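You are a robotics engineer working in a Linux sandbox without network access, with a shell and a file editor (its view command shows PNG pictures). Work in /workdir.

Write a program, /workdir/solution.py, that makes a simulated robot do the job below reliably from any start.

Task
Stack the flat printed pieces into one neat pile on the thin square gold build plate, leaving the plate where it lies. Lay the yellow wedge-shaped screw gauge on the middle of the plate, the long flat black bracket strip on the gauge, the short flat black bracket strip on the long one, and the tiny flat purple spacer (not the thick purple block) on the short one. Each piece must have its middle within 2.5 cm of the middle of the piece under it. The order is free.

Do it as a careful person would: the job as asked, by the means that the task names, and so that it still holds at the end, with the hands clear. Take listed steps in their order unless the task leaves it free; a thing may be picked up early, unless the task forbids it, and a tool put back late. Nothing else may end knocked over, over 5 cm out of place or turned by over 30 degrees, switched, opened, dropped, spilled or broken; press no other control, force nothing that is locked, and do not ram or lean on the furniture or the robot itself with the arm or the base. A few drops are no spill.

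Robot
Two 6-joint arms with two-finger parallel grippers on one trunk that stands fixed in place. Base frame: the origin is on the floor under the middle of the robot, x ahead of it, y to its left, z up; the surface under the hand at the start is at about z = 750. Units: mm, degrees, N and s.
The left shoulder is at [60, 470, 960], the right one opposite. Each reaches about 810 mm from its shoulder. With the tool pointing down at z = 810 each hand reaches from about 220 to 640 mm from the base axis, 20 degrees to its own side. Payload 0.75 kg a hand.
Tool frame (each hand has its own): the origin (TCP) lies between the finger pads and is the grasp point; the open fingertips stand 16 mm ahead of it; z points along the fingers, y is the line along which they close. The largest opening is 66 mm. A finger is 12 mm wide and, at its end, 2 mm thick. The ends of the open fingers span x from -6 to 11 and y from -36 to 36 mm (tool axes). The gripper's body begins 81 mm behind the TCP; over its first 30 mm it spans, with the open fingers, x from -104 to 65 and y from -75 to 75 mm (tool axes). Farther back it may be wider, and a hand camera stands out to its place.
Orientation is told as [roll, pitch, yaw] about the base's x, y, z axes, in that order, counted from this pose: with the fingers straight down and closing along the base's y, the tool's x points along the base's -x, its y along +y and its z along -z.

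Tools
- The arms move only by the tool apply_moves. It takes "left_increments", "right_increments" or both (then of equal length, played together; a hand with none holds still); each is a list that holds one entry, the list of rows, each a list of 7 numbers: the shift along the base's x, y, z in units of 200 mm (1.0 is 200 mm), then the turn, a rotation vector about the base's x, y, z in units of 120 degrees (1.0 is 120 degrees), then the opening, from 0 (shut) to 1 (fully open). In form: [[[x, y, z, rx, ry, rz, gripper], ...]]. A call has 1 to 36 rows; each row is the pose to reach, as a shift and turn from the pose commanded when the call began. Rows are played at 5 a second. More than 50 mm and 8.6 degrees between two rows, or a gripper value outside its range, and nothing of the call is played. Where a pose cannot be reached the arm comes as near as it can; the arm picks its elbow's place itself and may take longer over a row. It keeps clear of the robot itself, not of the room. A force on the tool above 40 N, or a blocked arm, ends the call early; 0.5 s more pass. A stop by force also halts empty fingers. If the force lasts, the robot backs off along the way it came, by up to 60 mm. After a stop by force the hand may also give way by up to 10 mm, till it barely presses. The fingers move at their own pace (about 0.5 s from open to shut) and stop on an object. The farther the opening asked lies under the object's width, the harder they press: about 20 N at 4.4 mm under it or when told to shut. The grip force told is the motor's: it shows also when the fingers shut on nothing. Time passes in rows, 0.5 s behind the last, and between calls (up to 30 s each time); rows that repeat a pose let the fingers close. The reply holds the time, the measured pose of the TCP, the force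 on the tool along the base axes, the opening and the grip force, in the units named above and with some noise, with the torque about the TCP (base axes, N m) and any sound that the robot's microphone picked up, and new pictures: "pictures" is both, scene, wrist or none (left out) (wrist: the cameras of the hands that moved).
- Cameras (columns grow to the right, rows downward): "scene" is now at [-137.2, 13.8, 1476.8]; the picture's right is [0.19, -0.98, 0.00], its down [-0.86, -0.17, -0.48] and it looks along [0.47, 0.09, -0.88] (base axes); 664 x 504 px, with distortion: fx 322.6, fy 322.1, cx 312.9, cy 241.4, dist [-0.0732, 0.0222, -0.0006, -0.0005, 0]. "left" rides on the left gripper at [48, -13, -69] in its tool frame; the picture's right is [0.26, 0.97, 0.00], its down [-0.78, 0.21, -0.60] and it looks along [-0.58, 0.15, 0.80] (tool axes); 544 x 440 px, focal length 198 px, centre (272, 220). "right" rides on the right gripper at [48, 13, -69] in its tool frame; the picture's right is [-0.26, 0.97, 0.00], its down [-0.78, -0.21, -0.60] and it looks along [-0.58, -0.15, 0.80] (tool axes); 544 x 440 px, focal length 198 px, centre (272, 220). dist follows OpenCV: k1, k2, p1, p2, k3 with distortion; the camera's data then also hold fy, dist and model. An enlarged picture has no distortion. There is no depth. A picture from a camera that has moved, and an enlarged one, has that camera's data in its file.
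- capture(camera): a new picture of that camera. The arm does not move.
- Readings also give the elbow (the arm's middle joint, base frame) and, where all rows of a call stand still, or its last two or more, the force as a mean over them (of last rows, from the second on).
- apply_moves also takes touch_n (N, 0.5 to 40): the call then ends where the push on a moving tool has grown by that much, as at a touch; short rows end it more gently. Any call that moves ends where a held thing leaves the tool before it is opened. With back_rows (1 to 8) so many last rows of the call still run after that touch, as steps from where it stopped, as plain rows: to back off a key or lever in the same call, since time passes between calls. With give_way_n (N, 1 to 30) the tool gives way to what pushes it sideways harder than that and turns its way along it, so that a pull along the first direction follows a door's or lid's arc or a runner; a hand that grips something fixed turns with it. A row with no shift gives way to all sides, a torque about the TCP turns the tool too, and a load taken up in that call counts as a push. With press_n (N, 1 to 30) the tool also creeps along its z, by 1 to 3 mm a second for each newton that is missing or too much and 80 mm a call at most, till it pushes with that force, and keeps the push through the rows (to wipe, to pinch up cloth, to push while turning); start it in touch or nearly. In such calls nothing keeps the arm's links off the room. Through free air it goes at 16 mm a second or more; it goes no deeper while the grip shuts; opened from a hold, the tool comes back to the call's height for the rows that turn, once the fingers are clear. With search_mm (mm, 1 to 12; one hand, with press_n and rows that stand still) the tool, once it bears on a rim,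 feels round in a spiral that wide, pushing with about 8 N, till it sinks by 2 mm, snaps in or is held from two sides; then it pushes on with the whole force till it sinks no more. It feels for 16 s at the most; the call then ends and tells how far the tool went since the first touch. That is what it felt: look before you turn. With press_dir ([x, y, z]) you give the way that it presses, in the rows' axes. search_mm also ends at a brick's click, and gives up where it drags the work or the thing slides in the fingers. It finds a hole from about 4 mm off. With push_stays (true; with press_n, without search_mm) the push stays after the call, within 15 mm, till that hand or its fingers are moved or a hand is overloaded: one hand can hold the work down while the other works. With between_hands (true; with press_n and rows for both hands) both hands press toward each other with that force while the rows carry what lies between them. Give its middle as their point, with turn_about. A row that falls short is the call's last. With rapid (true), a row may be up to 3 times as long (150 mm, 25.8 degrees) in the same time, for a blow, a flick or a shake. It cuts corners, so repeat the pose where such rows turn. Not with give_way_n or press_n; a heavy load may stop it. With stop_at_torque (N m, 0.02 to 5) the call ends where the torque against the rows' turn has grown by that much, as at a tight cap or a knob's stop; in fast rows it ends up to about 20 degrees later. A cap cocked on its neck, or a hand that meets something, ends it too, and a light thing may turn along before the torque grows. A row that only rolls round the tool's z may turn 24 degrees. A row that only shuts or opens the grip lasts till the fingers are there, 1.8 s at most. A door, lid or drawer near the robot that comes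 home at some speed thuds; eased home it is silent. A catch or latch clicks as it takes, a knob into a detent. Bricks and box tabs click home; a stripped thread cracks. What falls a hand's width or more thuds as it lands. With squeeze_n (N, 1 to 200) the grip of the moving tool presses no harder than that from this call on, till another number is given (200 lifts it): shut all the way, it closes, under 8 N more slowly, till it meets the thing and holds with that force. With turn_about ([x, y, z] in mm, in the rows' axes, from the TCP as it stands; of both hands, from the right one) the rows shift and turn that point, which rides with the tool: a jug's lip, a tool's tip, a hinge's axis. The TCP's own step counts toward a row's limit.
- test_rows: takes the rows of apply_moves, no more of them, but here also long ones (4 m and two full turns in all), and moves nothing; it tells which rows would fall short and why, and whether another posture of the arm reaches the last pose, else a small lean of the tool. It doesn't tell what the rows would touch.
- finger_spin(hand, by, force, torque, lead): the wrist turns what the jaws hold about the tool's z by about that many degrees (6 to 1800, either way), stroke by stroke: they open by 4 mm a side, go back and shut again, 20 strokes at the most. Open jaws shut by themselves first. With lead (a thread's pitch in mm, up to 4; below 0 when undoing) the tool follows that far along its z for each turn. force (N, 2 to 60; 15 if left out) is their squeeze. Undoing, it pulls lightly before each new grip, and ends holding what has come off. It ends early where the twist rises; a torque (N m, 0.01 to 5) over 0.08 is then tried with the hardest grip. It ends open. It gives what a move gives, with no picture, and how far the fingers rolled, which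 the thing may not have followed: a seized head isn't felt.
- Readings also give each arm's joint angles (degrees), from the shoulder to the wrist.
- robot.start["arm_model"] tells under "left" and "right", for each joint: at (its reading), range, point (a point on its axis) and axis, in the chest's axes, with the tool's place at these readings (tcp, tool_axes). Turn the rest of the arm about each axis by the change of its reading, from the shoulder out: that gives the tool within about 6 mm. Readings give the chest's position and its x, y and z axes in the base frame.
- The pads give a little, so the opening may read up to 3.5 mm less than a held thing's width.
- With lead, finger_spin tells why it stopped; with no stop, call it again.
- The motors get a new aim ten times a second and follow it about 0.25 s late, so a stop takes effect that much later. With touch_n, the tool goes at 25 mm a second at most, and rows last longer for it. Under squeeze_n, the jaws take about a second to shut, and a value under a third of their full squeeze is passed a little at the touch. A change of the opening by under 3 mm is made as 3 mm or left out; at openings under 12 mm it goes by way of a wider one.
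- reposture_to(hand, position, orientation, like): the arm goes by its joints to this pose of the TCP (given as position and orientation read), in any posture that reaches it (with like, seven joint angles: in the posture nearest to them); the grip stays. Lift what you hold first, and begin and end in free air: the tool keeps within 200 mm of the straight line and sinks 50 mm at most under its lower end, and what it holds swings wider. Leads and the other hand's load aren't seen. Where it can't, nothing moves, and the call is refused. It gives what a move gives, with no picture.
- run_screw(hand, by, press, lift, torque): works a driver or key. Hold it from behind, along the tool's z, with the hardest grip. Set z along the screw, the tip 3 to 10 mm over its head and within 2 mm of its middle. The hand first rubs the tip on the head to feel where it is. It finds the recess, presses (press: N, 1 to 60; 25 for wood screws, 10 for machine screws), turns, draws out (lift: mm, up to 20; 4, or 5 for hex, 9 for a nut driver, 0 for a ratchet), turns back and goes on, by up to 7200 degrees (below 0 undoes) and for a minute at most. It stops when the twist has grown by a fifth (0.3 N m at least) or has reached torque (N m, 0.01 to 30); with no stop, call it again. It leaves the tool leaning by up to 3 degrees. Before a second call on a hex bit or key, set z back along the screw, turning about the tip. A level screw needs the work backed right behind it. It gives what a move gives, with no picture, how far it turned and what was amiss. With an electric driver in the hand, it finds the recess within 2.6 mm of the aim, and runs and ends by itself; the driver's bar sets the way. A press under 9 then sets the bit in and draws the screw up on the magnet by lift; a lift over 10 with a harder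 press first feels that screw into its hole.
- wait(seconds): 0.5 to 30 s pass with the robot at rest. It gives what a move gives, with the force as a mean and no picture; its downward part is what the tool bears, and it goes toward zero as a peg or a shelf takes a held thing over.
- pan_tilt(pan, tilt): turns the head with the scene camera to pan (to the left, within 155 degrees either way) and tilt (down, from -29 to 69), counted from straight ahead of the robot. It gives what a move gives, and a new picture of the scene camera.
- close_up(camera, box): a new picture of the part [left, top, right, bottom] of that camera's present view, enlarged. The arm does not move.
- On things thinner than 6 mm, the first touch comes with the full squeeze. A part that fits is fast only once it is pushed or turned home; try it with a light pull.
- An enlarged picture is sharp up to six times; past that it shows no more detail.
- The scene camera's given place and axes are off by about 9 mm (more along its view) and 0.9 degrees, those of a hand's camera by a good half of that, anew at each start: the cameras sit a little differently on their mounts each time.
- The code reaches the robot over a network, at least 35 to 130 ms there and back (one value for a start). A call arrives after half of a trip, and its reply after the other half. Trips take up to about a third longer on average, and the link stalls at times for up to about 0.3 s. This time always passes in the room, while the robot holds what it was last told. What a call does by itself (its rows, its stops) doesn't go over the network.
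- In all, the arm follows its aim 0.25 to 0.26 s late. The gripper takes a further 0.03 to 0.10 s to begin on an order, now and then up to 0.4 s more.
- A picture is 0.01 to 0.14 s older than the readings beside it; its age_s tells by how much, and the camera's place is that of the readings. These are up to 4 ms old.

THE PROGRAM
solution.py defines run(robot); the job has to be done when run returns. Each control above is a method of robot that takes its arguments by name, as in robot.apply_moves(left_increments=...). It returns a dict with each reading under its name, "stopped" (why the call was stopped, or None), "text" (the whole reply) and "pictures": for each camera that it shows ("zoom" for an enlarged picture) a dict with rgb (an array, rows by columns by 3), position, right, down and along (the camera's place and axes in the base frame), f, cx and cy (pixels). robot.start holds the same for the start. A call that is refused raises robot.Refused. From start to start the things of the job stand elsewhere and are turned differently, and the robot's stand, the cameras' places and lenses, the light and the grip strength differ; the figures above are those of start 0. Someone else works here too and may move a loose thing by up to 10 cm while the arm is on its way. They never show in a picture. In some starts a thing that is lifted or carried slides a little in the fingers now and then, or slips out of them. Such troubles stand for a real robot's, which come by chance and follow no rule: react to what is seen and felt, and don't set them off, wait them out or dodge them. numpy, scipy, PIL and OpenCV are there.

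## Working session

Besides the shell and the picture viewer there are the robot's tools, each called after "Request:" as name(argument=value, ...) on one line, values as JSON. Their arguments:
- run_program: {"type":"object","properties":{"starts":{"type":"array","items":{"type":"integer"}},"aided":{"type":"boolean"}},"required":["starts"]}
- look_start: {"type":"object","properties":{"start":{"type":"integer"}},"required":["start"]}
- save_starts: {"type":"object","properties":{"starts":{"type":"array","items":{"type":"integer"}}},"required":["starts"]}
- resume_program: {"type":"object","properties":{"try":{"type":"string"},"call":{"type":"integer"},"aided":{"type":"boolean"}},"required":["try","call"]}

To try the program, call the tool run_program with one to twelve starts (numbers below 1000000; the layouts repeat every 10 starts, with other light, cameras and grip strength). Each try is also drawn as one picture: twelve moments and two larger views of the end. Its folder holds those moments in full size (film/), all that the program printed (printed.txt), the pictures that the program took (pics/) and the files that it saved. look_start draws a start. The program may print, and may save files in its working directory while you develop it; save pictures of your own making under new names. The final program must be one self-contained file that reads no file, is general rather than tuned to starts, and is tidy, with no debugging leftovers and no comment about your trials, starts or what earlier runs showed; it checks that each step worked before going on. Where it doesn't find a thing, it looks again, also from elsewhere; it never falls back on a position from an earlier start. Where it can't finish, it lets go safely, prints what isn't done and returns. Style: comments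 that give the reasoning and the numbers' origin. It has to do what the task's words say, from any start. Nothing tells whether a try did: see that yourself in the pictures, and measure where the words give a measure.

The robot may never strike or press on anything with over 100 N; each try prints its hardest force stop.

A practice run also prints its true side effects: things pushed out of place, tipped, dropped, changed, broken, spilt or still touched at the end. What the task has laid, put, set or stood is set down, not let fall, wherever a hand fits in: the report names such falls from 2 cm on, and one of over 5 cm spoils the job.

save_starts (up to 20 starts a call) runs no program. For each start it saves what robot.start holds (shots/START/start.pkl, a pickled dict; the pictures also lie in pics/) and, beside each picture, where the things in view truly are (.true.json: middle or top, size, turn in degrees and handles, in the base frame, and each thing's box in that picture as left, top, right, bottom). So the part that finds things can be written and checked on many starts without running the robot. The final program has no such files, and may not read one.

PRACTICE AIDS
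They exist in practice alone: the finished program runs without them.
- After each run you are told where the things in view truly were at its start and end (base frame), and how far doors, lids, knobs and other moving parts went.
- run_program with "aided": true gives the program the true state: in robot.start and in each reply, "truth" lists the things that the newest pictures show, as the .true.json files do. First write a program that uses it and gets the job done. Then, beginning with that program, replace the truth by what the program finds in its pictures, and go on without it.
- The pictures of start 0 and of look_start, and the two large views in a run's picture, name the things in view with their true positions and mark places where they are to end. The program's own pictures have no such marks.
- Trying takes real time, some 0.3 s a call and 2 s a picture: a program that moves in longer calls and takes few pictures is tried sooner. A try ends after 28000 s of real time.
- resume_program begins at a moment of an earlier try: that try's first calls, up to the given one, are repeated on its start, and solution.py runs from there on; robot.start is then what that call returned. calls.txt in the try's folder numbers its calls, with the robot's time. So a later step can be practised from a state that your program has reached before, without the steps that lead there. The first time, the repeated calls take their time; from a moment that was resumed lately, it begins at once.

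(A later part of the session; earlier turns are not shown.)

Request:
run_program(starts=[36,35,32,37], aided=true)

```text
start 36: the program ran to its end; ended at 830 s after 627 calls; force stops 0; side effects: none; picture: runs/019_start36/film.png
truly, at the start (base frame, mm): screw gauge middle [273.0, 230.0, 751.0], turned -90.0 degrees; gold build plate middle [329.0, -41.0, 751.0], turned 173.0 degrees; long flat bracket middle [347.0, -189.0, 751.0], turned 0.0 degrees; short flat bracket middle [424.0, 204.0, 751.0], turned 0.0 degrees; purple spacer middle [235.0, -204.0, 753.0], turned -90.0 degrees; brass brush middle [547.0, 270.0, 756.0], turned -5.0 degrees; sanding block middle [520.0, 120.0, 765.0], turned -86.0 degrees; failed print middle [692.0, 314.0, 756.0], turned -70.0 degrees; long hex key middle [709.0, 214.0, 751.0], turned -65.0 degrees; sponge middle [520.0, -30.0, 766.0]; kitchen scale tare button middle [511.0, -258.0, 769.0], slid to -0.0 (shut 0.0, open 2.0); lab beaker middle [670.0, 40.0, 797.0], turned -90.0 degrees; kitchen scale middle [595.0, -200.0, 759.0], turned -88.0 degrees; second left parts cabinet drawer middle [861.0, 305.0, 925.0], slid to 0.0 (shut 0.0, open 125.0); top left parts cabinet drawer middle [861.0, 305.0, 998.0], slid to 0.0 (shut 0.0, open 125.0); third left parts cabinet drawer middle [861.0, 305.0, 852.0], slid to 0.0 (shut 0.0, open 125.0)
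truly, at the end (base frame, mm): screw gauge middle [308.0, -6.0, 753.0], turned 167.0 degrees; gold build plate middle [315.0, 6.0, 751.0], turned 175.0 degrees; long flat bracket middle [311.0, -4.0, 755.0], turned -4.0 degrees; short flat bracket middle [312.0, -1.0, 758.0], turned -3.0 degrees; purple spacer middle [312.0, -1.0, 764.0], turned 178.0 degrees; pliers middle [487.0, -422.0, 758.0], turned -86.0 degrees; press handle middle [621.0, -420.0, 954.0], slid to -0.0 (shut 0.0, open 58.0); kitchen scale tare button middle [511.0, -258.0, 769.0], slid to -0.0 (shut 0.0, open 2.0); iron's lead middle [669.0, -376.0, 972.0]; brass brush middle [547.0, 270.0, 756.0], turned -5.0 degrees; printed block middle [550.0, -560.0, 760.0], turned -90.0 degrees; glue stick middle [495.0, -690.0, 798.0], turned -90.0 degrees; sanding block middle [520.0, 120.0, 765.0], turned -86.0 degrees; kitchen scale middle [595.0, -200.0, 759.0], turned -88.0 degrees; insert press switch middle [671.0, -461.0, 792.0], turned to -12.0 degrees (shut -12.0, open 12.0); filament end middle [609.0, 194.0, 752.0], turned -96.0 degrees
truly, parts that move: kitchen scale tare button slides from 0 (shut) to 2 (open) mm: -0 at the start, -0 to -0 on the way, -0 at the end; second left parts cabinet drawer slides from 0 (shut) to 125 (open) mm: 0 at the start, 0 to 0 on the way, 0 at the end; top left parts cabinet drawer slides from 0 (shut) to 125 (open) mm: 0 at the start, 0 to 0 on the way, 0 at the end; third left parts cabinet drawer slides from 0 (shut) to 125 (open) mm: 0 at the start, 0 to 0 on the way, 0 at the end; press handle slides from 0 (shut) to 58 (open) mm: -0 at the start, -0 to -0 on the way, -0 at the end; insert press switch turns from -12 (shut) to 12 (open) degrees: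 -12 at the start, -12 to -12 on the way, -12 at the end
Taking a new look: test drop.
Taking a new look: test drop.
Taking a new look: the long flat bracket had to be nudged.
Taking a new look: the long flat bracket had to be nudged.
Taking a new look: the left arm was stopped: stopped in row 5 (left hand): the held thing left the tool; the commanded pose is now the measured one.
Taking a new look: the left arm was stopped: stopped in row 4 (left hand): the held thing left the tool; the commanded pose is now the measured one.
Taking a new look: the long flat bracket had to be set aside.
Taking a new look: test drop.
Taking a new look: test drop.
The pile is complete.

start 35: the program ran to its end; ended at 1201 s after 827 calls; force stops 0; side effects: screw gauge was let fall 2 cm into its place; picture: runs/019_start35/film.png
truly, at the start (base frame, mm): screw gauge middle [396.0, 195.0, 751.0], turned -90.0 degrees; gold build plate middle [352.0, 0.0, 751.0], turned -87.0 degrees; long flat bracket middle [326.0, -318.0, 751.0], turned 0.0 degrees; short flat bracket middle [398.0, 125.0, 751.0], turned 0.0 degrees; purple spacer middle [384.0, -156.0, 753.0], turned 1.0 degrees; sponge middle [520.0, -30.0, 766.0]; kitchen scale tare button middle [511.0, -258.0, 769.0], slid to -0.0 (shut 0.0, open 2.0); sanding block middle [520.0, 120.0, 765.0], turned -86.0 degrees; kitchen scale middle [595.0, -200.0, 759.0], turned -88.0 degrees; brass brush middle [547.0, 270.0, 756.0], turned -5.0 degrees; pliers middle [487.0, -422.0, 758.0], turned -86.0 degrees; printed cup middle [690.0, -60.0, 785.0], turned -90.0 degrees; press handle middle [621.0, -420.0, 954.0], slid to -0.0 (shut 0.0, open 58.0); lab beaker middle [670.0, 40.0, 797.0], turned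 -90.0 degrees; iron's lead middle [669.0, -376.0, 972.0]; lid middle [750.0, -180.0, 913.0], turned -90.0 degrees
truly, at the end (base frame, mm): screw gauge middle [354.0, 24.0, 755.0], turned 4.0 degrees; gold build plate middle [356.0, 10.0, 751.0], turned -88.0 degrees; long flat bracket middle [353.0, 17.0, 758.0], turned 12.0 degrees; purple spacer middle [333.0, -46.0, 756.0], turned -37.0 degrees; pliers middle [487.0, -422.0, 758.0], turned -86.0 degrees; press handle middle [621.0, -420.0, 954.0], slid to -0.0 (shut 0.0, open 58.0); kitchen scale tare button middle [511.0, -258.0, 769.0], slid to -0.0 (shut 0.0, open 2.0); iron's lead middle [669.0, -376.0, 972.0]; insert press switch middle [671.0, -461.0, 792.0], turned to -12.0 degrees (shut -12.0, open 12.0); kitchen scale middle [595.0, -200.0, 759.0], turned -88.0 degrees; printed block middle [550.0, -560.0, 760.0], turned -90.0 degrees; filament end middle [499.0, -595.0, 752.0], turned -82.0 degrees; failed print middle [640.0, -562.0, 756.0], turned -115.0 degrees; large brass insert middle [550.0, -640.0, 772.0], slid to 0.0 (shut 0.0, open 6.0); printed block middle [550.0, -640.0, 760.0], turned -90.0 degrees; lid middle [750.0, -180.0, 913.0], turned -90.0 degrees
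truly, parts that move: kitchen scale tare button slides from 0 (shut) to 2 (open) mm: -0 at the start, -0 to -0 on the way, -0 at the end; press handle slides from 0 (shut) to 58 (open) mm: -0 at the start, -0 to -0 on the way, -0 at the end; insert press switch turns from -12 (shut) to 12 (open) degrees: -12 at the start, -12 to -12 on the way, -12 at the end; second left parts cabinet drawer slides from 0 (shut) to 125 (open) mm: 0 at the start, 0 to 0 on the way, 0 at the end; third left parts cabinet drawer slides from 0 (shut) to 125 (open) mm: 0 at the start, 0 to 0 on the way, 0 at the end; alcohol spray bottle trigger turns from 0 (shut) to 20 (open) degrees: -0 at the start, -0 to -0 on the way, -0 at the end; large brass insert slides from 0 (shut) to 6 (open) mm: 0 at the start, 0 to 0 on the way, 0 at the end
Taking a new look: test drop.
Taking a new look: test drop.
Taking a new look: the long flat bracket had to be set aside.
Taking a new look: test drop.
Taking a new look: test drop.
Taking a new look: the purple spacer does not lie in the middle of the short flat bracket.
Taking a new look: the short flat bracket is not seen where it was.
Taking a new look: the fingers did not close on the purple spacer.
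Taking a new look: the purple spacer had to be set aside.
Taking a new look: the short flat bracket is not to be seen.
Taking a new look: the short flat bracket is not to be seen.
Taking a new look: the short flat bracket is not to be seen.
Taking a new look: the short flat bracket is not to be seen.
Taking a new look: the short flat bracket is not to be seen.
Not done. Still to be laid: short flat bracket, purple spacer

start 32: the program ran to its end; ended at 274 s after 186 calls; force stops 0; side effects: screw gauge was let fall 3 cm into its place; picture: runs/019_start32/film.png
truly, at the start (base frame, mm): screw gauge middle [378.0, 237.0, 751.0], turned -90.0 degrees; gold build plate middle [314.0, -55.0, 751.0], turned -103.0 degrees; long flat bracket middle [336.0, -177.0, 751.0], turned 0.0 degrees; short flat bracket middle [363.0, 76.0, 751.0], turned 0.0 degrees; purple spacer middle [409.0, -318.0, 753.0], turned -144.0 degrees; kitchen scale tare button middle [511.0, -258.0, 769.0], slid to -0.0 (shut 0.0, open 2.0); sponge middle [520.0, -30.0, 766.0]; kitchen scale middle [595.0, -200.0, 759.0], turned -88.0 degrees; sanding block middle [520.0, 120.0, 765.0], turned -86.0 degrees; pliers middle [487.0, -422.0, 758.0], turned -86.0 degrees; press handle middle [621.0, -420.0, 954.0], slid to -0.0 (shut 0.0, open 58.0); iron's lead middle [669.0, -376.0, 972.0]; brass brush middle [547.0, 270.0, 756.0], turned -5.0 degrees; lid middle [750.0, -180.0, 913.0], turned -90.0 degrees; printed cup middle [690.0, -60.0, 785.0], turned -90.0 degrees; alcohol bottle middle [750.0, -180.0, 834.0], turned -90.0 degrees
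truly, at the end (base frame, mm): screw gauge middle [318.0, -45.0, 753.0], turned -43.0 degrees; gold build plate middle [314.0, -55.0, 751.0], turned -103.0 degrees; long flat bracket middle [304.0, -44.0, 755.0], turned -25.0 degrees; short flat bracket middle [309.0, -41.0, 758.0], turned -22.0 degrees; purple spacer middle [318.0, -41.0, 763.0], turned 152.0 degrees; pliers middle [487.0, -422.0, 758.0], turned -86.0 degrees; press handle middle [621.0, -420.0, 954.0], slid to -0.0 (shut 0.0, open 58.0); kitchen scale tare button middle [511.0, -258.0, 769.0], slid to -0.0 (shut 0.0, open 2.0); iron's lead middle [669.0, -376.0, 972.0]; brass brush middle [547.0, 270.0, 756.0], turned -5.0 degrees; printed block middle [550.0, -560.0, 760.0], turned -90.0 degrees; glue stick middle [495.0, -690.0, 798.0], turned -90.0 degrees; sanding block middle [520.0, 120.0, 765.0], turned -86.0 degrees; kitchen scale middle [595.0, -200.0, 759.0], turned -88.0 degrees; insert press switch middle [671.0, -461.0, 792.0], turned to -12.0 degrees (shut -12.0, open 12.0); filament end middle [609.0, 194.0, 752.0], turned -96.0 degrees
truly, parts that move: kitchen scale tare button slides from 0 (shut) to 2 (open) mm: -0 at the start, -0 to -0 on the way, -0 at the end; press handle slides from 0 (shut) to 58 (open) mm: -0 at the start, -0 to -0 on the way, -0 at the end; insert press switch turns from -12 (shut) to 12 (open) degrees: -12 at the start, -12 to -12 on the way, -12 at the end
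Taking a new look: test drop.
Taking a new look: test drop.
Taking a new look: test drop.
Taking a new look: test drop.
The pile is complete.

start 37: the program ran to its end; ended at 566 s after 425 calls; force stops 0; side effects: none; picture: runs/019_start37/film.png
truly, at the start (base frame, mm): screw gauge middle [314.0, 186.0, 751.0], turned -90.0 degrees; gold build plate middle [329.0, -20.0, 751.0], turned -20.0 degrees; long flat bracket middle [338.0, -286.0, 751.0], turned 0.0 degrees; short flat bracket middle [311.0, 129.0, 751.0], turned 0.0 degrees; purple spacer middle [396.0, -245.0, 753.0], turned -159.0 degrees; kitchen scale tare button middle [511.0, -258.0, 769.0], slid to -0.0 (shut 0.0, open 2.0); sanding block middle [520.0, 120.0, 765.0], turned -86.0 degrees; press handle middle [621.0, -420.0, 954.0], slid to -0.0 (shut 0.0, open 58.0); brass brush middle [547.0, 270.0, 756.0], turned -5.0 degrees; kitchen scale middle [595.0, -200.0, 759.0], turned -88.0 degrees; pliers middle [487.0, -421.0, 758.0], turned -86.0 degrees; iron's lead middle [669.0, -376.0, 972.0]; filament end middle [609.0, 195.0, 752.0], turned -96.0 degrees; sponge middle [520.0, -30.0, 766.0]; short hex key middle [663.0, 168.0, 751.0], turned -102.0 degrees; lid middle [750.0, -180.0, 913.0], turned -90.0 degrees
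truly, at the end (base frame, mm): screw gauge middle [337.0, -12.0, 753.0], turned -29.0 degrees; gold build plate middle [324.0, -26.0, 751.0], turned -19.0 degrees; long flat bracket middle [332.0, -16.0, 755.0], turned -15.0 degrees; short flat bracket middle [335.0, -14.0, 758.0], turned -15.0 degrees; purple spacer middle [335.0, -15.0, 763.0], turned 165.0 degrees; pliers middle [487.0, -421.0, 758.0], turned -86.0 degrees; press handle middle [621.0, -420.0, 954.0], slid to -0.0 (shut 0.0, open 58.0); kitchen scale tare button middle [511.0, -258.0, 769.0], slid to -0.0 (shut 0.0, open 2.0); iron's lead middle [669.0, -376.0, 972.0]; brass brush middle [547.0, 270.0, 756.0], turned -5.0 degrees; printed block middle [550.0, -560.0, 760.0], turned -90.0 degrees; glue stick middle [495.0, -690.0, 798.0], turned -90.0 degrees; printed block middle [550.0, -640.0, 760.0], turned -90.0 degrees; sanding block middle [520.0, 120.0, 765.0], turned -86.0 degrees; insert press switch middle [672.0, -461.0, 792.0], turned to -12.0 degrees (shut -12.0, open 12.0); kitchen scale middle [595.0, -200.0, 759.0], turned -88.0 degrees
truly, parts that move: kitchen scale tare button slides from 0 (shut) to 2 (open) mm: -0 at the start, -0 to -0 on the way, -0 at the end; press handle slides from 0 (shut) to 58 (open) mm: -0 at the start, -0 to -0 on the way, -0 at the end; insert press switch turns from -12 (shut) to 12 (open) degrees: -12 at the start, -12 to -12 on the way, -12 at the end
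Taking a new look: test drop.
Taking a new look: the long flat bracket is not seen where it was.
Taking a new look: test drop.
Taking a new look: the left arm was stopped: stopped in row 6 (left hand): the held thing left the tool; the commanded pose is now the measured one.
Taking a new look: test drop.
Taking a new look: test drop.
The pile is complete.
```

```bash
cd /workdir; ls; ls dev; ls runs | tail -20; wc -l dev/p*.py
```

```text
dev
pics
runs
shots
solution.py
start0
bak
base.py
build.py
debug_tail.py
e1.py
e2.py
e3.py
e4.py
ev.py
evalg.py
evg.py
evs.py
evs2.py
evw.pkl
evw.py
fd.py
fing.py
fing2.py
kin.py
m.png
m2.png
mont.py
off.py
p0_head.py
p1_geometry.py
p2_shapes.py
p3_arm.py
p4_calib.py
p5_job.py
pnp.py
pnp_003.pkl
scenes0.png
scenes1.png
show.py
slides.py
t.py
t2.py
t_cal.py
t_find.py
tr.sh
util.py
v1.py
015_start24
015_start25
015_start27
015_start30
016_start31
016_start33
016_start36
016_start38
017_start31
017_start33
017_start36
017_start38
018_start31
018_start35
018_start36
018_start38
019_start32
019_start35
019_start36
019_start37
   12 dev/p0_head.py
  217 dev/p1_geometry.py
  346 dev/p2_shapes.py
  336 dev/p3_arm.py
   96 dev/p4_calib.py
  522 dev/p5_job.py
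   72 dev/pnp.py
 1601 total
```

```bash
cd /workdir; cat dev/p0_head.py dev/p1_geometry.py dev/p2_shapes.py
```

```text
"""Stack the screw gauge, the two flat brackets and the spacer on the build plate.

The pieces are only 2 to 7 mm thick, so each is pinched by its edges with the
fingertips resting on what it lies on, and is set down by touch in the same way.

1. Both hands look at the plate, which tells where they truly are.
2. The scene camera finds the pieces, and shows how much of the pile stands.
3. The next piece is looked at from close by, picked up and carried low.  The
   hand looks at the pile, lays the piece on along it, and looks at the result.
4. After any mishap the hands let go safely and the job goes on from step 2.
   It ends when step 2, with the hands away, finds the pile complete.
"""
import itertools
from collections import namedtuple

import cv2
import numpy as np
from scipy import fft, ndimage
from scipy.spatial.transform import Rotation

# ---------------------------------------------------------------------------
# Geometry.  Lengths are in mm and angles in degrees throughout.
# ---------------------------------------------------------------------------

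BENCH_Z = 750.0                      # from the task; refined by sight and touch
UP = np.array([0.0, 0.0, 1.0])
FINGERS_DOWN = np.diag([-1.0, 1.0, -1.0])    # tool axes at orientation 0, 0, 0

Spot = namedtuple("Spot", "x y yaw")         # where a flat thing lies


def turn(vector):
    """Rotation matrix of a rotation vector."""
    return Rotation.from_rotvec(vector, degrees=True).as_matrix()


def turn_between(start, end):
    """Rotation vector, in base axes, that takes one set of axes to another."""
    return Rotation.from_matrix(end @ start.T).as_rotvec(degrees=True)


def wrap(angle, period=360.0):
    return (angle + period / 2) % period - period / 2


def heading(yaw):
    return np.array([np.cos(np.radians(yaw)), np.sin(np.radians(yaw))])


def bearing(vector):
    return float(np.degrees(np.arctan2(vector[1], vector[0])))


def middle(spot):
    return np.array([spot.x, spot.y])


def to_bench(spot, points):
    """Points given in a thing's own axes, in the base's x and y."""
    own_axes = np.array([heading(spot.yaw), heading(spot.yaw + 90)])
    return np.asarray(points, float) @ own_axes + middle(spot)


def to_own(spot, points):
    own_axes = np.array([heading(spot.yaw), heading(spot.yaw + 90)])
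    return (np.asarray(points, float) - middle(spot)) @ own_axes.T


def at_height(points, z):
    points = np.asarray(points, float)
    return np.concatenate([points, np.full(points.shape[:-1] + (1,), z)], axis=-1)


def rectangle(length, width):
    return np.array([[-1, -1], [1, -1], [1, 1], [-1, 1]]) * [length / 2, width / 2]


def along_lines(lines, spacing, inset=0.0):
    """Evenly spaced points on straight lines, and each line's direction."""
    points, directions = [], []
    for start, end in lines:
        start, end = np.array(start, float), np.array(end, float)
        length = np.linalg.norm(end - start)
        count = max(2, int((length - 2 * inset) / spacing) + 1)
        for distance in np.linspace(inset, length - inset, count):
            points.append(start + (end - start) * distance / length)
            directions.append((end - start) / length)
    return np.array(points), np.array(directions)


def sides(outline):
    return list(zip(outline, np.roll(outline, -1, axis=0)))


def gap_to(outline, point):
    """Distance of a point from an outline, negative inside it."""
    return -cv2.pointPolygonTest(outline.astype(np.float32), tuple(map(float, point)), True)


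def overlap(outline, other):
    hulls = [cv2.convexHull(points.astype(np.float32)) for points in (outline, other)]
    return cv2.intersectConvexConvex(*hulls)[0] > 0


class Picture:
    """A picture with the best known pose of its camera."""

    def __init__(self, data, place=None, axes=None):
        self.data = data
        self.rgb = data["rgb"]
        self.place = np.array(data["position"], float) if place is None else place
        told = np.array([data["right"], data["down"], data["along"]], float).T
        self.axes = told if axes is None else axes
        self.hidden = np.zeros(self.rgb.shape[:2], np.uint8)

    def project(self, points):
        """Pixels of base-frame points; far outside for points behind the camera."""
        data = self.data
        local = (np.asarray(points, float) - self.place) @ self.axes
        depth = np.maximum(local[..., 2], 1e-3)
        x, y = np.clip(local[..., 0] / depth, -20, 20), np.clip(local[..., 1] / depth, -20, 20)
        if data.get("dist") is not None:
            k1, k2, p1, p2, k3 = data["dist"]
            r2 = np.minimum(x * x + y * y, 3.0)      # the lens model holds only in view
            radial = 1 + k1 * r2 + k2 * r2 ** 2 + k3 * r2 ** 3
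            x, y = (x * radial + 2 * p1 * x * y + p2 * (r2 + 2 * x * x),
                    y * radial + 2 * p2 * x * y + p1 * (r2 + 2 * y * y))
        return np.stack([data["f"] * x + data["cx"],
                         data.get("fy", data["f"]) * y + data["cy"]], axis=-1)

    def shows(self, pixels, margin=2):
        """Which pixels lie inside the picture and are not hidden."""
        height, width = self.hidden.shape
        u, v = pixels[..., 0], pixels[..., 1]
        inside = (u >= margin) & (u < width - margin) & (v >= margin) & (v < height - margin)
        rows, columns = np.clip(v, 0, height - 1).astype(int), np.clip(u, 0, width - 1).astype(int)
        return inside & (self.hidden[rows, columns] == 0)

    def without(self, bodies):
        """This picture less what lies behind some convex bodies, each given by its corners."""
        picture = Picture(self.data, self.place, self.axes)
        picture.hidden |= self.hidden
        for corners in bodies:
            pixels = np.round(self.project(corners)).astype(np.int32)
            cv2.fillConvexPoly(picture.hidden, cv2.convexHull(pixels), 1)
        return picture

    def box_around(self, points):
        """The close_up box that takes in these points, in the picture's proportions."""
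        height, width = self.hidden.shape
        pixels = np.clip(self.project(points), 0, [width, height])
        low, high = pixels.min(axis=0), pixels.max(axis=0)
        # Enlarging more than six times shows no more detail.
        share = np.clip(max((high - low) / [width, height]), 1 / 6, 1)
        size = share * np.array([width, height])
        corner = np.clip((low + high - size) / 2, 0, [width, height] - size)
        return [int(value) for value in (*corner, *(corner + size))]


def goldness(rgb):
    """High on yellow and gold, near zero on anything grey, be it dark or glaring."""
    rgb = rgb.astype(np.float32)
    return (rgb[..., 0] + rgb[..., 1]) / 2 - rgb[..., 2]


# A set of model edges in one picture: `where` maps the unknowns to the pixels
# of the edge points and of points a little ahead on each edge; `image` falls
# across every edge from its left to its right, as seen in the picture's plane;
# `reach` scales the search width with the picture's enlargement.
Edges = namedtuple("Edges", "picture image where reach")


def edge_normals(pixels, ahead):
    tangent = ahead - pixels
    tangent /= np.linalg.norm(tangent, axis=-1, keepdims=True) + 1e-9
    return np.stack([-tangent[..., 1], tangent[..., 0]], axis=-1)


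def nearest_edges(edges, unknowns, width):
    """Look across each model edge for the steepest fall in the image.

    Returns the normals, the pixels found, whether each point is in view and
    whether an edge was found there.
    """
    pixels, ahead = edges.where(unknowns)
    normals = edge_normals(pixels, ahead)
    steps = np.arange(-width, width + 0.1, 0.5) * edges.reach
    probes = pixels[:, None] + steps[:, None] * normals[:, None]
    profile = ndimage.map_coordinates(edges.image, [probes[..., 1], probes[..., 0]],
                                      order=1, mode="nearest")
    fall = -np.gradient(profile, axis=1) * edges.picture.shows(probes)
    peak = fall.argmax(axis=1)
    # The centre of the fall's upper half gives the edge to a fraction of a pixel.
    near = np.abs(np.arange(len(steps)) - peak[:, None]) <= 4
    mass = np.maximum(fall - fall.max(axis=1, keepdims=True) / 2, 0) * near
    offset = (mass * steps).sum(axis=1) / (mass.sum(axis=1) + 1e-9)
    in_view = edges.picture.shows(pixels, margin=4)
    # Grain and the plate's speckle fall by less than 3 grey levels a step.
    found = in_view & (fall.max(axis=1) > 3) & (peak > 0) & (peak < len(steps) - 1)
    return normals, pixels + offset[:, None] * normals, in_view, found


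def fit_edges(edge_sets, start, expected, spread, widths=(16, 12, 8, 6, 4, 3, 3, 3)):
    """Move the unknowns till the model edges lie on the pictures' edges.

    Gauss-Newton with a narrowing search, outliers weighted down, and a prior
    `expected` +- `spread`.  Returns the unknowns and, for each edge set, how
    many points were in view and how many of them fit within a pixel.
    """
    unknowns = np.array(start, float)
    for width in widths:
        normal_matrix = np.diag(1 / spread ** 2)
        right_side = (expected - unknowns) / spread ** 2
        tally = []
        for edges in edge_sets:
            normals, targets, in_view, found = nearest_edges(edges, unknowns, width)

            def misses(values):
                return ((targets - edges.where(values)[0]) * normals).sum(axis=1) / edges.reach

            miss = misses(unknowns)
            slopes = np.array([(miss - misses(unknowns + step)) / 0.01
                               for step in 0.01 * np.eye(len(unknowns))]).T
            weight = found / (1 + (miss / (width / 3)) ** 2) ** 2
            normal_matrix += slopes.T @ (slopes * weight[:, None])
            right_side += slopes.T @ (weight * miss)
            tally.append((in_view.sum(), (found & (np.abs(miss) < 1)).sum()))
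        unknowns += np.linalg.solve(normal_matrix, right_side)
    return unknowns, np.array(tally)
# ---------------------------------------------------------------------------
# The things of the job and how they are told in a picture.  Their measures
# are taken from enlarged pictures redrawn from above; each has its own x along
# its length and its origin at its middle.
# ---------------------------------------------------------------------------

Sighting = namedtuple("Sighting", "spot quality")

# A way to pinch a piece: the hand's spot in the piece's own axes, the piece's
# width there, and a cost, which is weighed against degrees of the fingers' lean.
# With no width, shut fingers come down beside the piece and push it by opening.
Hold = namedtuple("Hold", "spot width cost")
AWKWARD = 40          # more than any lean

# A thing in the open has a quality of about 0.8; over a whole bench, chance gives up to 0.35.
SURE_ANYWHERE = 0.45


def best_of(sightings, least_quality):
    """The spot of the best Sighting, or None if even that is too poor."""
    best = max(sightings, key=lambda sighting: sighting.quality, default=None)
    trace('   best', best and (np.round(best.spot, 1), round(best.quality, 2)))
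    return best.spot if best and best.quality >= least_quality else None


class Plan:
    """Pictures redrawn from straight above, on the level plane at height z."""

    def __init__(self, pictures, centre, half_size, z, step):
        self.step = step
        self.origin = np.asarray(centre, float) - half_size
        counts = (2 * np.broadcast_to(half_size, 2) / step).astype(int)
        grid = np.stack(np.meshgrid(np.arange(counts[0]), np.arange(counts[1])), axis=-1)
        points = at_height(self.origin + grid * step, z)
        self.layers = []
        self.seen = np.zeros(grid.shape[:2], bool)
        best_margin = np.full(grid.shape[:2], -np.inf)
        self.source = np.zeros(grid.shape[:2], int)
        for index, picture in enumerate(pictures):
            pixels = picture.project(points).astype(np.float32)
            shown = picture.shows(pixels)
            if not shown.any():
                continue
            # Smooth first where the picture is finer than the plan, against grain.
            fineness = np.median(np.linalg.norm(np.gradient(pixels, axis=0), axis=-1)[shown])
            smooth = cv2.GaussianBlur(picture.rgb.astype(np.float32), (0, 0), max(0.3, 0.4 * fineness))
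            self.layers.append((index, cv2.remap(smooth, pixels, None, cv2.INTER_LINEAR,
                                                 borderMode=cv2.BORDER_REPLICATE), shown))
            size = np.array(picture.hidden.shape[::-1])
            margin = np.where(shown, np.minimum(pixels, size - pixels).min(axis=-1), -np.inf)
            self.source[margin > best_margin] = index
            best_margin = np.maximum(margin, best_margin)
            self.seen |= shown

    def field(self, measure):
        """A measure of the colours, zero where nothing is seen.

        Each picture is measured by itself, as each has its own exposure.
        """
        merged = np.zeros(self.seen.shape, np.complex64)
        for index, rgb, shown in self.layers:
            own = shown & (self.source == index)
            merged[own] = measure(rgb, shown, self.step)[own]
        return merged

    def sample(self, field, points):
        cells = (points - self.origin) / self.step
        return ndimage.map_coordinates(field, [cells[..., 1], cells[..., 0]], order=1)


def gold_or_not(rgb, shown, step):
    """+1 on yellow or gold, -1 elsewhere.

    The share of goldness in the brightness is about 0.5 on the plate and the
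    gauge's bars, in shadow too, and under 0.15 on the bench.  Overexposure
    washes it out, so a pale yellow counts where the picture is nearly white.
    """
    share = goldness(rgb) / (rgb[..., :2].mean(axis=-1) + 25)
    share += 0.2 * np.clip((rgb[..., 1] - 230) / 20, 0, 1)
    warm = rgb[..., 0] > 0.8 * rgb[..., 1]           # not green
    return np.clip((share * warm - 0.25) / 0.08, -1, 1)


def yellow_stripes(rgb, shown, step):
    """Real part: +1 where it is a brighter yellow than the 2.5 mm around, -1 where it
    is duller, which holds in shadow, glare and blur alike.  Imaginary part: gold_or_not."""
    yellow = rgb[..., 1] - 0.6 * rgb[..., 2]
    detail = yellow - cv2.GaussianBlur(yellow, (0, 0), 2.5 / step)
    # Grain alone swings by about 3 grey levels.
    swing = np.sqrt(cv2.GaussianBlur(detail ** 2, (0, 0), 2.5 / step) + 3 ** 2)
    return np.clip(detail / swing, -1, 1) + 1j * gold_or_not(rgb, shown, step)


def purple(rgb, shown, step):
    """1 on purple: blue far above green, and red not below green as it is in blue."""
    red, green, blue = np.moveaxis(rgb, -1, 0)
    return (blue - green > 0.22 * blue + 8) & (red > 0.95 * green) & (blue > red)


def colourful(rgb, shown, step):
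    """1 where the colours differ by more than a colour cast explains."""
    return np.ptp(rgb, axis=-1) > 0.3 * rgb.max(axis=-1) + 10


def edge_directions(rgb, shown, step):
    """Edges as complex numbers: size 0 to 1, angle twice that of the edge.

    A black strip may be lighter or darker than the bench beside it, but its
    edges are sharp where the bench's mottling is soft.  Doubling the angle
    makes both signs of contrast count alike; taking off the broad slope
    leaves out mottling, glare and shadows.
    """
    grey = np.sqrt(rgb.mean(axis=-1) + 10)
    detail = cv2.GaussianBlur(grey, (0, 0), 0.8) - cv2.GaussianBlur(grey, (0, 0), 2.5 / step)
    slope = np.gradient(detail, axis=1) + 1j * np.gradient(detail, axis=0)
    grain = np.percentile(np.abs(slope[shown]), 30) + 1e-3
    # Pooling over half a millimetre joins the upper and lower edge of a side face.
    pooled, strength = (ndimage.gaussian_filter(part, 0.45 / step) for part in (slope ** 2, np.abs(slope) ** 2))
    return -pooled / (strength + grain ** 2)


class Thing:
    """A flat thing that is found by laying a pattern of marks over a plan.

    Each mark is a point and the value that the thing's `measure` has there.
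    Marks come in groups of equal weight, so that a thing's ends and holes
    count as much as its long sides.
    """

    symmetry = 360.0      # the turn after which it looks the same
    spin = 0              # how fast a mark's value turns with the thing
    line = 0.0            # the line along which the pile runs, from its own x
    step = 0.7            # the plan's fineness for a wide search
    sure = SURE_ANYWHERE  # the quality from which a sighting near a known spot is believed
    least_in_view = 0.25  # the share of a group's marks that must be seen for it to count

    def __init__(self, name, outline, thickness, groups):
        self.name, self.outline, self.thickness = name, np.array(outline, float), thickness
        self.radius = np.linalg.norm(self.outline, axis=1).max()
        self.points = np.concatenate([points for points, _ in groups])
        self.values = np.concatenate([values for _, values in groups])
        self.weights = np.concatenate([np.full(len(points), 1 / len(points) / len(groups))
                                       for points, _ in groups])
        self.groups = np.repeat(np.arange(len(groups)), [len(points) for points, _ in groups])

    def agreement(self, plan, field, spot):
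        """How well each mark agrees with the plan, from -1 to 1."""
        values = self.values * np.exp(1j * self.spin * np.radians(spot[2]))
        return (plan.sample(field, to_bench(Spot(*spot), self.points)) * values.conj()).real

    def candidates(self, plan, field, yaws, allowed, count):
        """The best few spots over the whole plan, by correlation."""
        pad = int(self.radius / plan.step) + 2
        shape = [fft.next_fast_len(size + pad) for size in field.shape]
        spectrum = fft.fft2(field, shape)
        best = np.full(field.shape, -np.inf, np.float32)
        best_yaw = np.zeros(field.shape)
        for yaw in yaws:
            pattern = np.zeros(shape, np.complex64)
            cells = np.round(to_bench(Spot(0, 0, yaw), self.points) / plan.step).astype(int)
            np.add.at(pattern, (cells[:, 1], cells[:, 0]),
                      self.weights * self.values * np.exp(1j * self.spin * np.radians(yaw)))
            score = fft.ifft2(spectrum * fft.fft2(pattern).conj()).real
            score = score[:field.shape[0], :field.shape[1]]
            best_yaw[score > best] = yaw
            best = np.maximum(best, score)
        best[~allowed] = -np.inf
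        for _ in range(count):
            row, column = np.unravel_index(best.argmax(), best.shape)
            if np.isfinite(best[row, column]):
                yield Spot(*(plan.origin + plan.step * np.array([column, row])), best_yaw[row, column])
            cv2.circle(best, (int(column), int(row)), int(5 / plan.step) + 1, -np.inf, -1)

    def polish(self, plan, field, spot):
        """Climb to the best agreement nearby, in ever smaller strides."""
        spot = np.array(spot)
        moves = np.array(list(itertools.product((0, -1, 1), repeat=3)))
        moves = moves * plan.step * [1, 1, np.degrees(1 / self.radius)]
        for stride in (1, 1, 0.5, 0.5, 0.25):
            tries = spot + stride * moves
            spot = max(tries, key=lambda pose: self.weights @ self.agreement(plan, field, pose))
        return Spot(*spot)

    def judge(self, plan, field, spot, needed):
        """Quality of a spot: halfway between its mean group and its worst group in view.

        Unless all are needed, one group in five may be lost, as in the hand's shadow.
        """
        in_view = plan.sample(plan.seen.astype(np.float32), to_bench(spot, self.points))
        counted = np.bincount(self.groups, in_view) > self.least_in_view * np.bincount(self.groups)
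        if counted.mean() < needed:
            return 0.0
        sums = np.bincount(self.groups, self.agreement(plan, field, spot))
        means = np.sort(sums[counted] / np.bincount(self.groups, in_view)[counted])
        return (means.mean() + means[len(means) // 5 if needed < 1 else 0]) / 2

    def sightings(self, pictures, centre, reach, base_z, yaw=0.0, yaw_reach=180.0, needed=1.0):
        """The likeliest spots with their middles within `reach` of `centre`, each with its quality.

        `base_z` is the height of what the thing lies on, `needed` the share of
        its groups of marks that must be in view.
        """
        step, count = (self.step, 8) if np.max(reach) > 60 else (self.step / 2, 4)
        plan = Plan(pictures, centre, np.add(reach, self.radius), base_z + self.thickness, step)
        field = plan.field(self.measure)
        border = int(self.radius / step)
        allowed = np.zeros(field.shape, bool)
        allowed[border:-border, border:-border] = True
        # Between two yaws tried, the farthest mark moves by three cells.
        yaw_step = np.degrees(3 * step / self.radius)
        yaw_reach = min(yaw_reach, self.symmetry / 2)
        yaws = yaw + np.arange(-yaw_reach, yaw_reach + yaw_step / 2, yaw_step)
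        spots = [self.polish(plan, field, spot) for spot in self.candidates(plan, field, yaws, allowed, count)]
        return [Sighting(spot, self.judge(plan, field, spot, needed)) for spot in spots]


def cells_within(outline, spacing):
    low, high = outline.min(axis=0), outline.max(axis=0)
    grid = itertools.product(*(np.arange(a + spacing / 2, b, spacing) for a, b in zip(low, high)))
    return np.array([point for point in grid if gap_to(outline, point) < -0.4])


def strip_holds(length, width):
    """Across a strip's middle half.  At need: across an end, lengthwise with at least
    half a finger on it, or, last, beyond an end, to nudge it along."""
    last = length / 2 - 4
    holds = [Hold(Spot(x, 0, 0), width, abs(x) / 8 + AWKWARD * (abs(x) > length / 4))
             for x in np.linspace(-last, last, 2 * round(last / 7) + 1)]
    for y in np.linspace(-width / 2, width / 2, 5):
        holds.append(Hold(Spot(0, y, 90), length, AWKWARD + abs(y)))
        holds += [Hold(Spot(end * (length / 2 + 12), y, 90), 0, AWKWARD + 10 + abs(y)) for end in (1, -1)]
    return holds


class Plate(Thing):
    """192 x 182 mm with a tab of 8 mm at one end: gold inside, anything else around."""

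    measure = staticmethod(gold_or_not)
    step = 3.0
    least_in_view = 0.1   # a hand just over it sees little of the rim

    def __init__(self):
        outline = np.array([(-96, -91), (96, -91), (96, -34), (104, -22.5),
                            (104, 22.5), (96, 34), (96, 91), (-96, 91)], float)
        # Only a band along the rim is looked at, so a pile on it does no harm.
        points, directions = along_lines(sides(outline), 6, inset=2)
        inward = directions[:, ::-1] * [-1, 1]
        inside = np.concatenate([points + depth * inward for depth in (2, 6, 12, 24)])
        outside = np.concatenate([points - depth * inward for depth in (2, 6, 12)])
        super().__init__("gold build plate", outline, 1.0,
                         [(inside, np.ones(len(inside))), (outside, -np.ones(len(outside)))])
        # The corners are rounded by 3 mm, so the straight edges end short of them.
        self.rim, self.rim_directions = along_lines(sides(outline), 4, inset=4)


class Gauge(Thing):
    """A black-topped wedge with fifteen yellow bars, each as long as its number."""

    measure = staticmethod(yellow_stripes)
    line = 9.0            # half the wedge's angle; held across this, both fingers bear alike
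    sure = 0.55           # its bars repeat, so it has nearly 0.5 when it is a bar or two out
    LENGTHS = (4, 6, 8, 10, 12, 14, 15, 16, 18, 20, 22, 25, 30, 35, 40)

    def __init__(self):
        outline = np.array([(-45.5, 0), (45.5, 0), (45.5, 52.2), (38.9, 52.2), (26.4, 39.7),
                            (23.3, 37.2), (17.3, 34.8), (-45.5, 14.3)])
        points = cells_within(outline, 0.9)
        bar = np.clip(np.round((points[:, 0] + 40.8) / 5.83), 0, 14).astype(int)
        aside = np.abs(points[:, 0] + 40.8 - 5.83 * bar)
        beyond = points[:, 1] - np.array(self.LENGTHS)[bar]
        bars, ribs = (aside < 1.4) & (beyond < -0.5), (aside > 2.0) & (beyond < 0)
        # The middle is taken between that of the wedge's waist (14.6 mm from its
        # straight side) and that of the box around it (26.1 mm).
        outline, points = outline - (0, 18.6), points - (0, 18.6)
        super().__init__("screw gauge", outline, 3.0,
                         [(points[part], np.full(part.sum(), value))
                          for part, value in ((bars, 1), (ribs, -1), (bars, 1j), (beyond > 0.5, -1j))])
        self.holds = []
        for shift in (0, 8, -8, -16):    # well short of where it flares out
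            across = Spot(*(shift * heading(self.line)), self.line)
            chord = [y for y in np.arange(-40, 40, 0.25) if gap_to(outline, to_bench(across, (0, y))) < 0]
            spot = Spot(*to_bench(across, (0, np.mean(chord))), self.line)
            self.holds.append(Hold(spot, np.ptp(chord), abs(shift) / 8))


class Bracket(Thing):
    """A black strip, 2 mm thick, with holes of 3.4 mm along it."""

    measure = staticmethod(edge_directions)
    symmetry = 180.0
    spin = 2
    sure = 0.35           # black on black and in shadow, it has only about 0.5

    def __init__(self, name, length, width, holes):
        outline = rectangle(length, width)
        lines = [along_lines([side], 1.0, inset=1.5) for side in sides(outline)]
        around = np.array([heading(angle) for angle in range(0, 360, 30)])
        for half in np.array_split(holes, 2):
            lines.append((np.concatenate([1.7 * around + (x, 0) for x in half]),
                          np.tile(around[:, ::-1] * [-1, 1], (len(half), 1))))
        super().__init__(name, outline, 2.0,
                         [(points, (directions @ [1, 1j]) ** 2) for points, directions in lines])
        self.holds = strip_holds(length, width)

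    def judge(self, plan, field, spot, needed):
        """Two edges a strip's width apart are a bracket only with grey between them."""
        spine = to_bench(spot, np.linspace(self.outline[0], self.outline[1], 20) * (0.9, 0))
        coloured = plan.sample(plan.field(colourful).real, spine).mean() > 0.3
        return 0.0 if coloured else super().judge(plan, field, spot, needed)


class Spacer:
    """Two purple blocks in a row, 24 x 10 mm in all.

    Its size tells it from the thick purple block and from purple filament.
    """

    name = "purple spacer"
    outline, holds = rectangle(24, 10), strip_holds(24, 10)
    thickness, radius, line, sure = 7.0, 13.0, 0.0, SURE_ANYWHERE

    def sightings(self, pictures, centre, reach, base_z, yaw=0.0, yaw_reach=180.0, needed=1.0):
        """As Thing.sightings.  At half its height, its blur by perspective is even."""
        step = 0.5 if np.max(reach) > 60 else 0.25
        plan = Plan(pictures, centre, np.add(reach, self.radius), base_z + self.thickness / 2, step)
        mask = ndimage.binary_opening(plan.field(purple).real > 0.5, iterations=round(1 / step))
        # Widening by 4 mm joins the two blocks across the dark bridge between them.
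        labels, count = ndimage.label(ndimage.distance_transform_edt(~mask) * step < 4)
        sightings = []
        for label in range(1, count + 1):
            points = np.argwhere(mask & (labels == label))[:, ::-1] * step + plan.origin
            (x, y), (length, width), angle = cv2.minAreaRect(points.astype(np.float32))
            if width > length:
                length, width, angle = width, length, angle + 90
            if 21.5 < length < 33 and 6 < width < 18 and 80 < len(points) * step ** 2 < 420:
                spot = Spot(x, y, yaw + wrap(angle - yaw, 180))
                sightings.append(Sighting(spot, 1 - abs(length - 26) / 26))
        return sightings


PLATE = Plate()
GAUGE = Gauge()
LONG = Bracket("long flat bracket", 110, 16, (-49, -16.3, 16.3, 49))
SHORT = Bracket("short flat bracket", 44, 13, (-16, 16))
SPACER = Spacer()
PILE = (PLATE, GAUGE, LONG, SHORT, SPACER)       # from the bottom up
```

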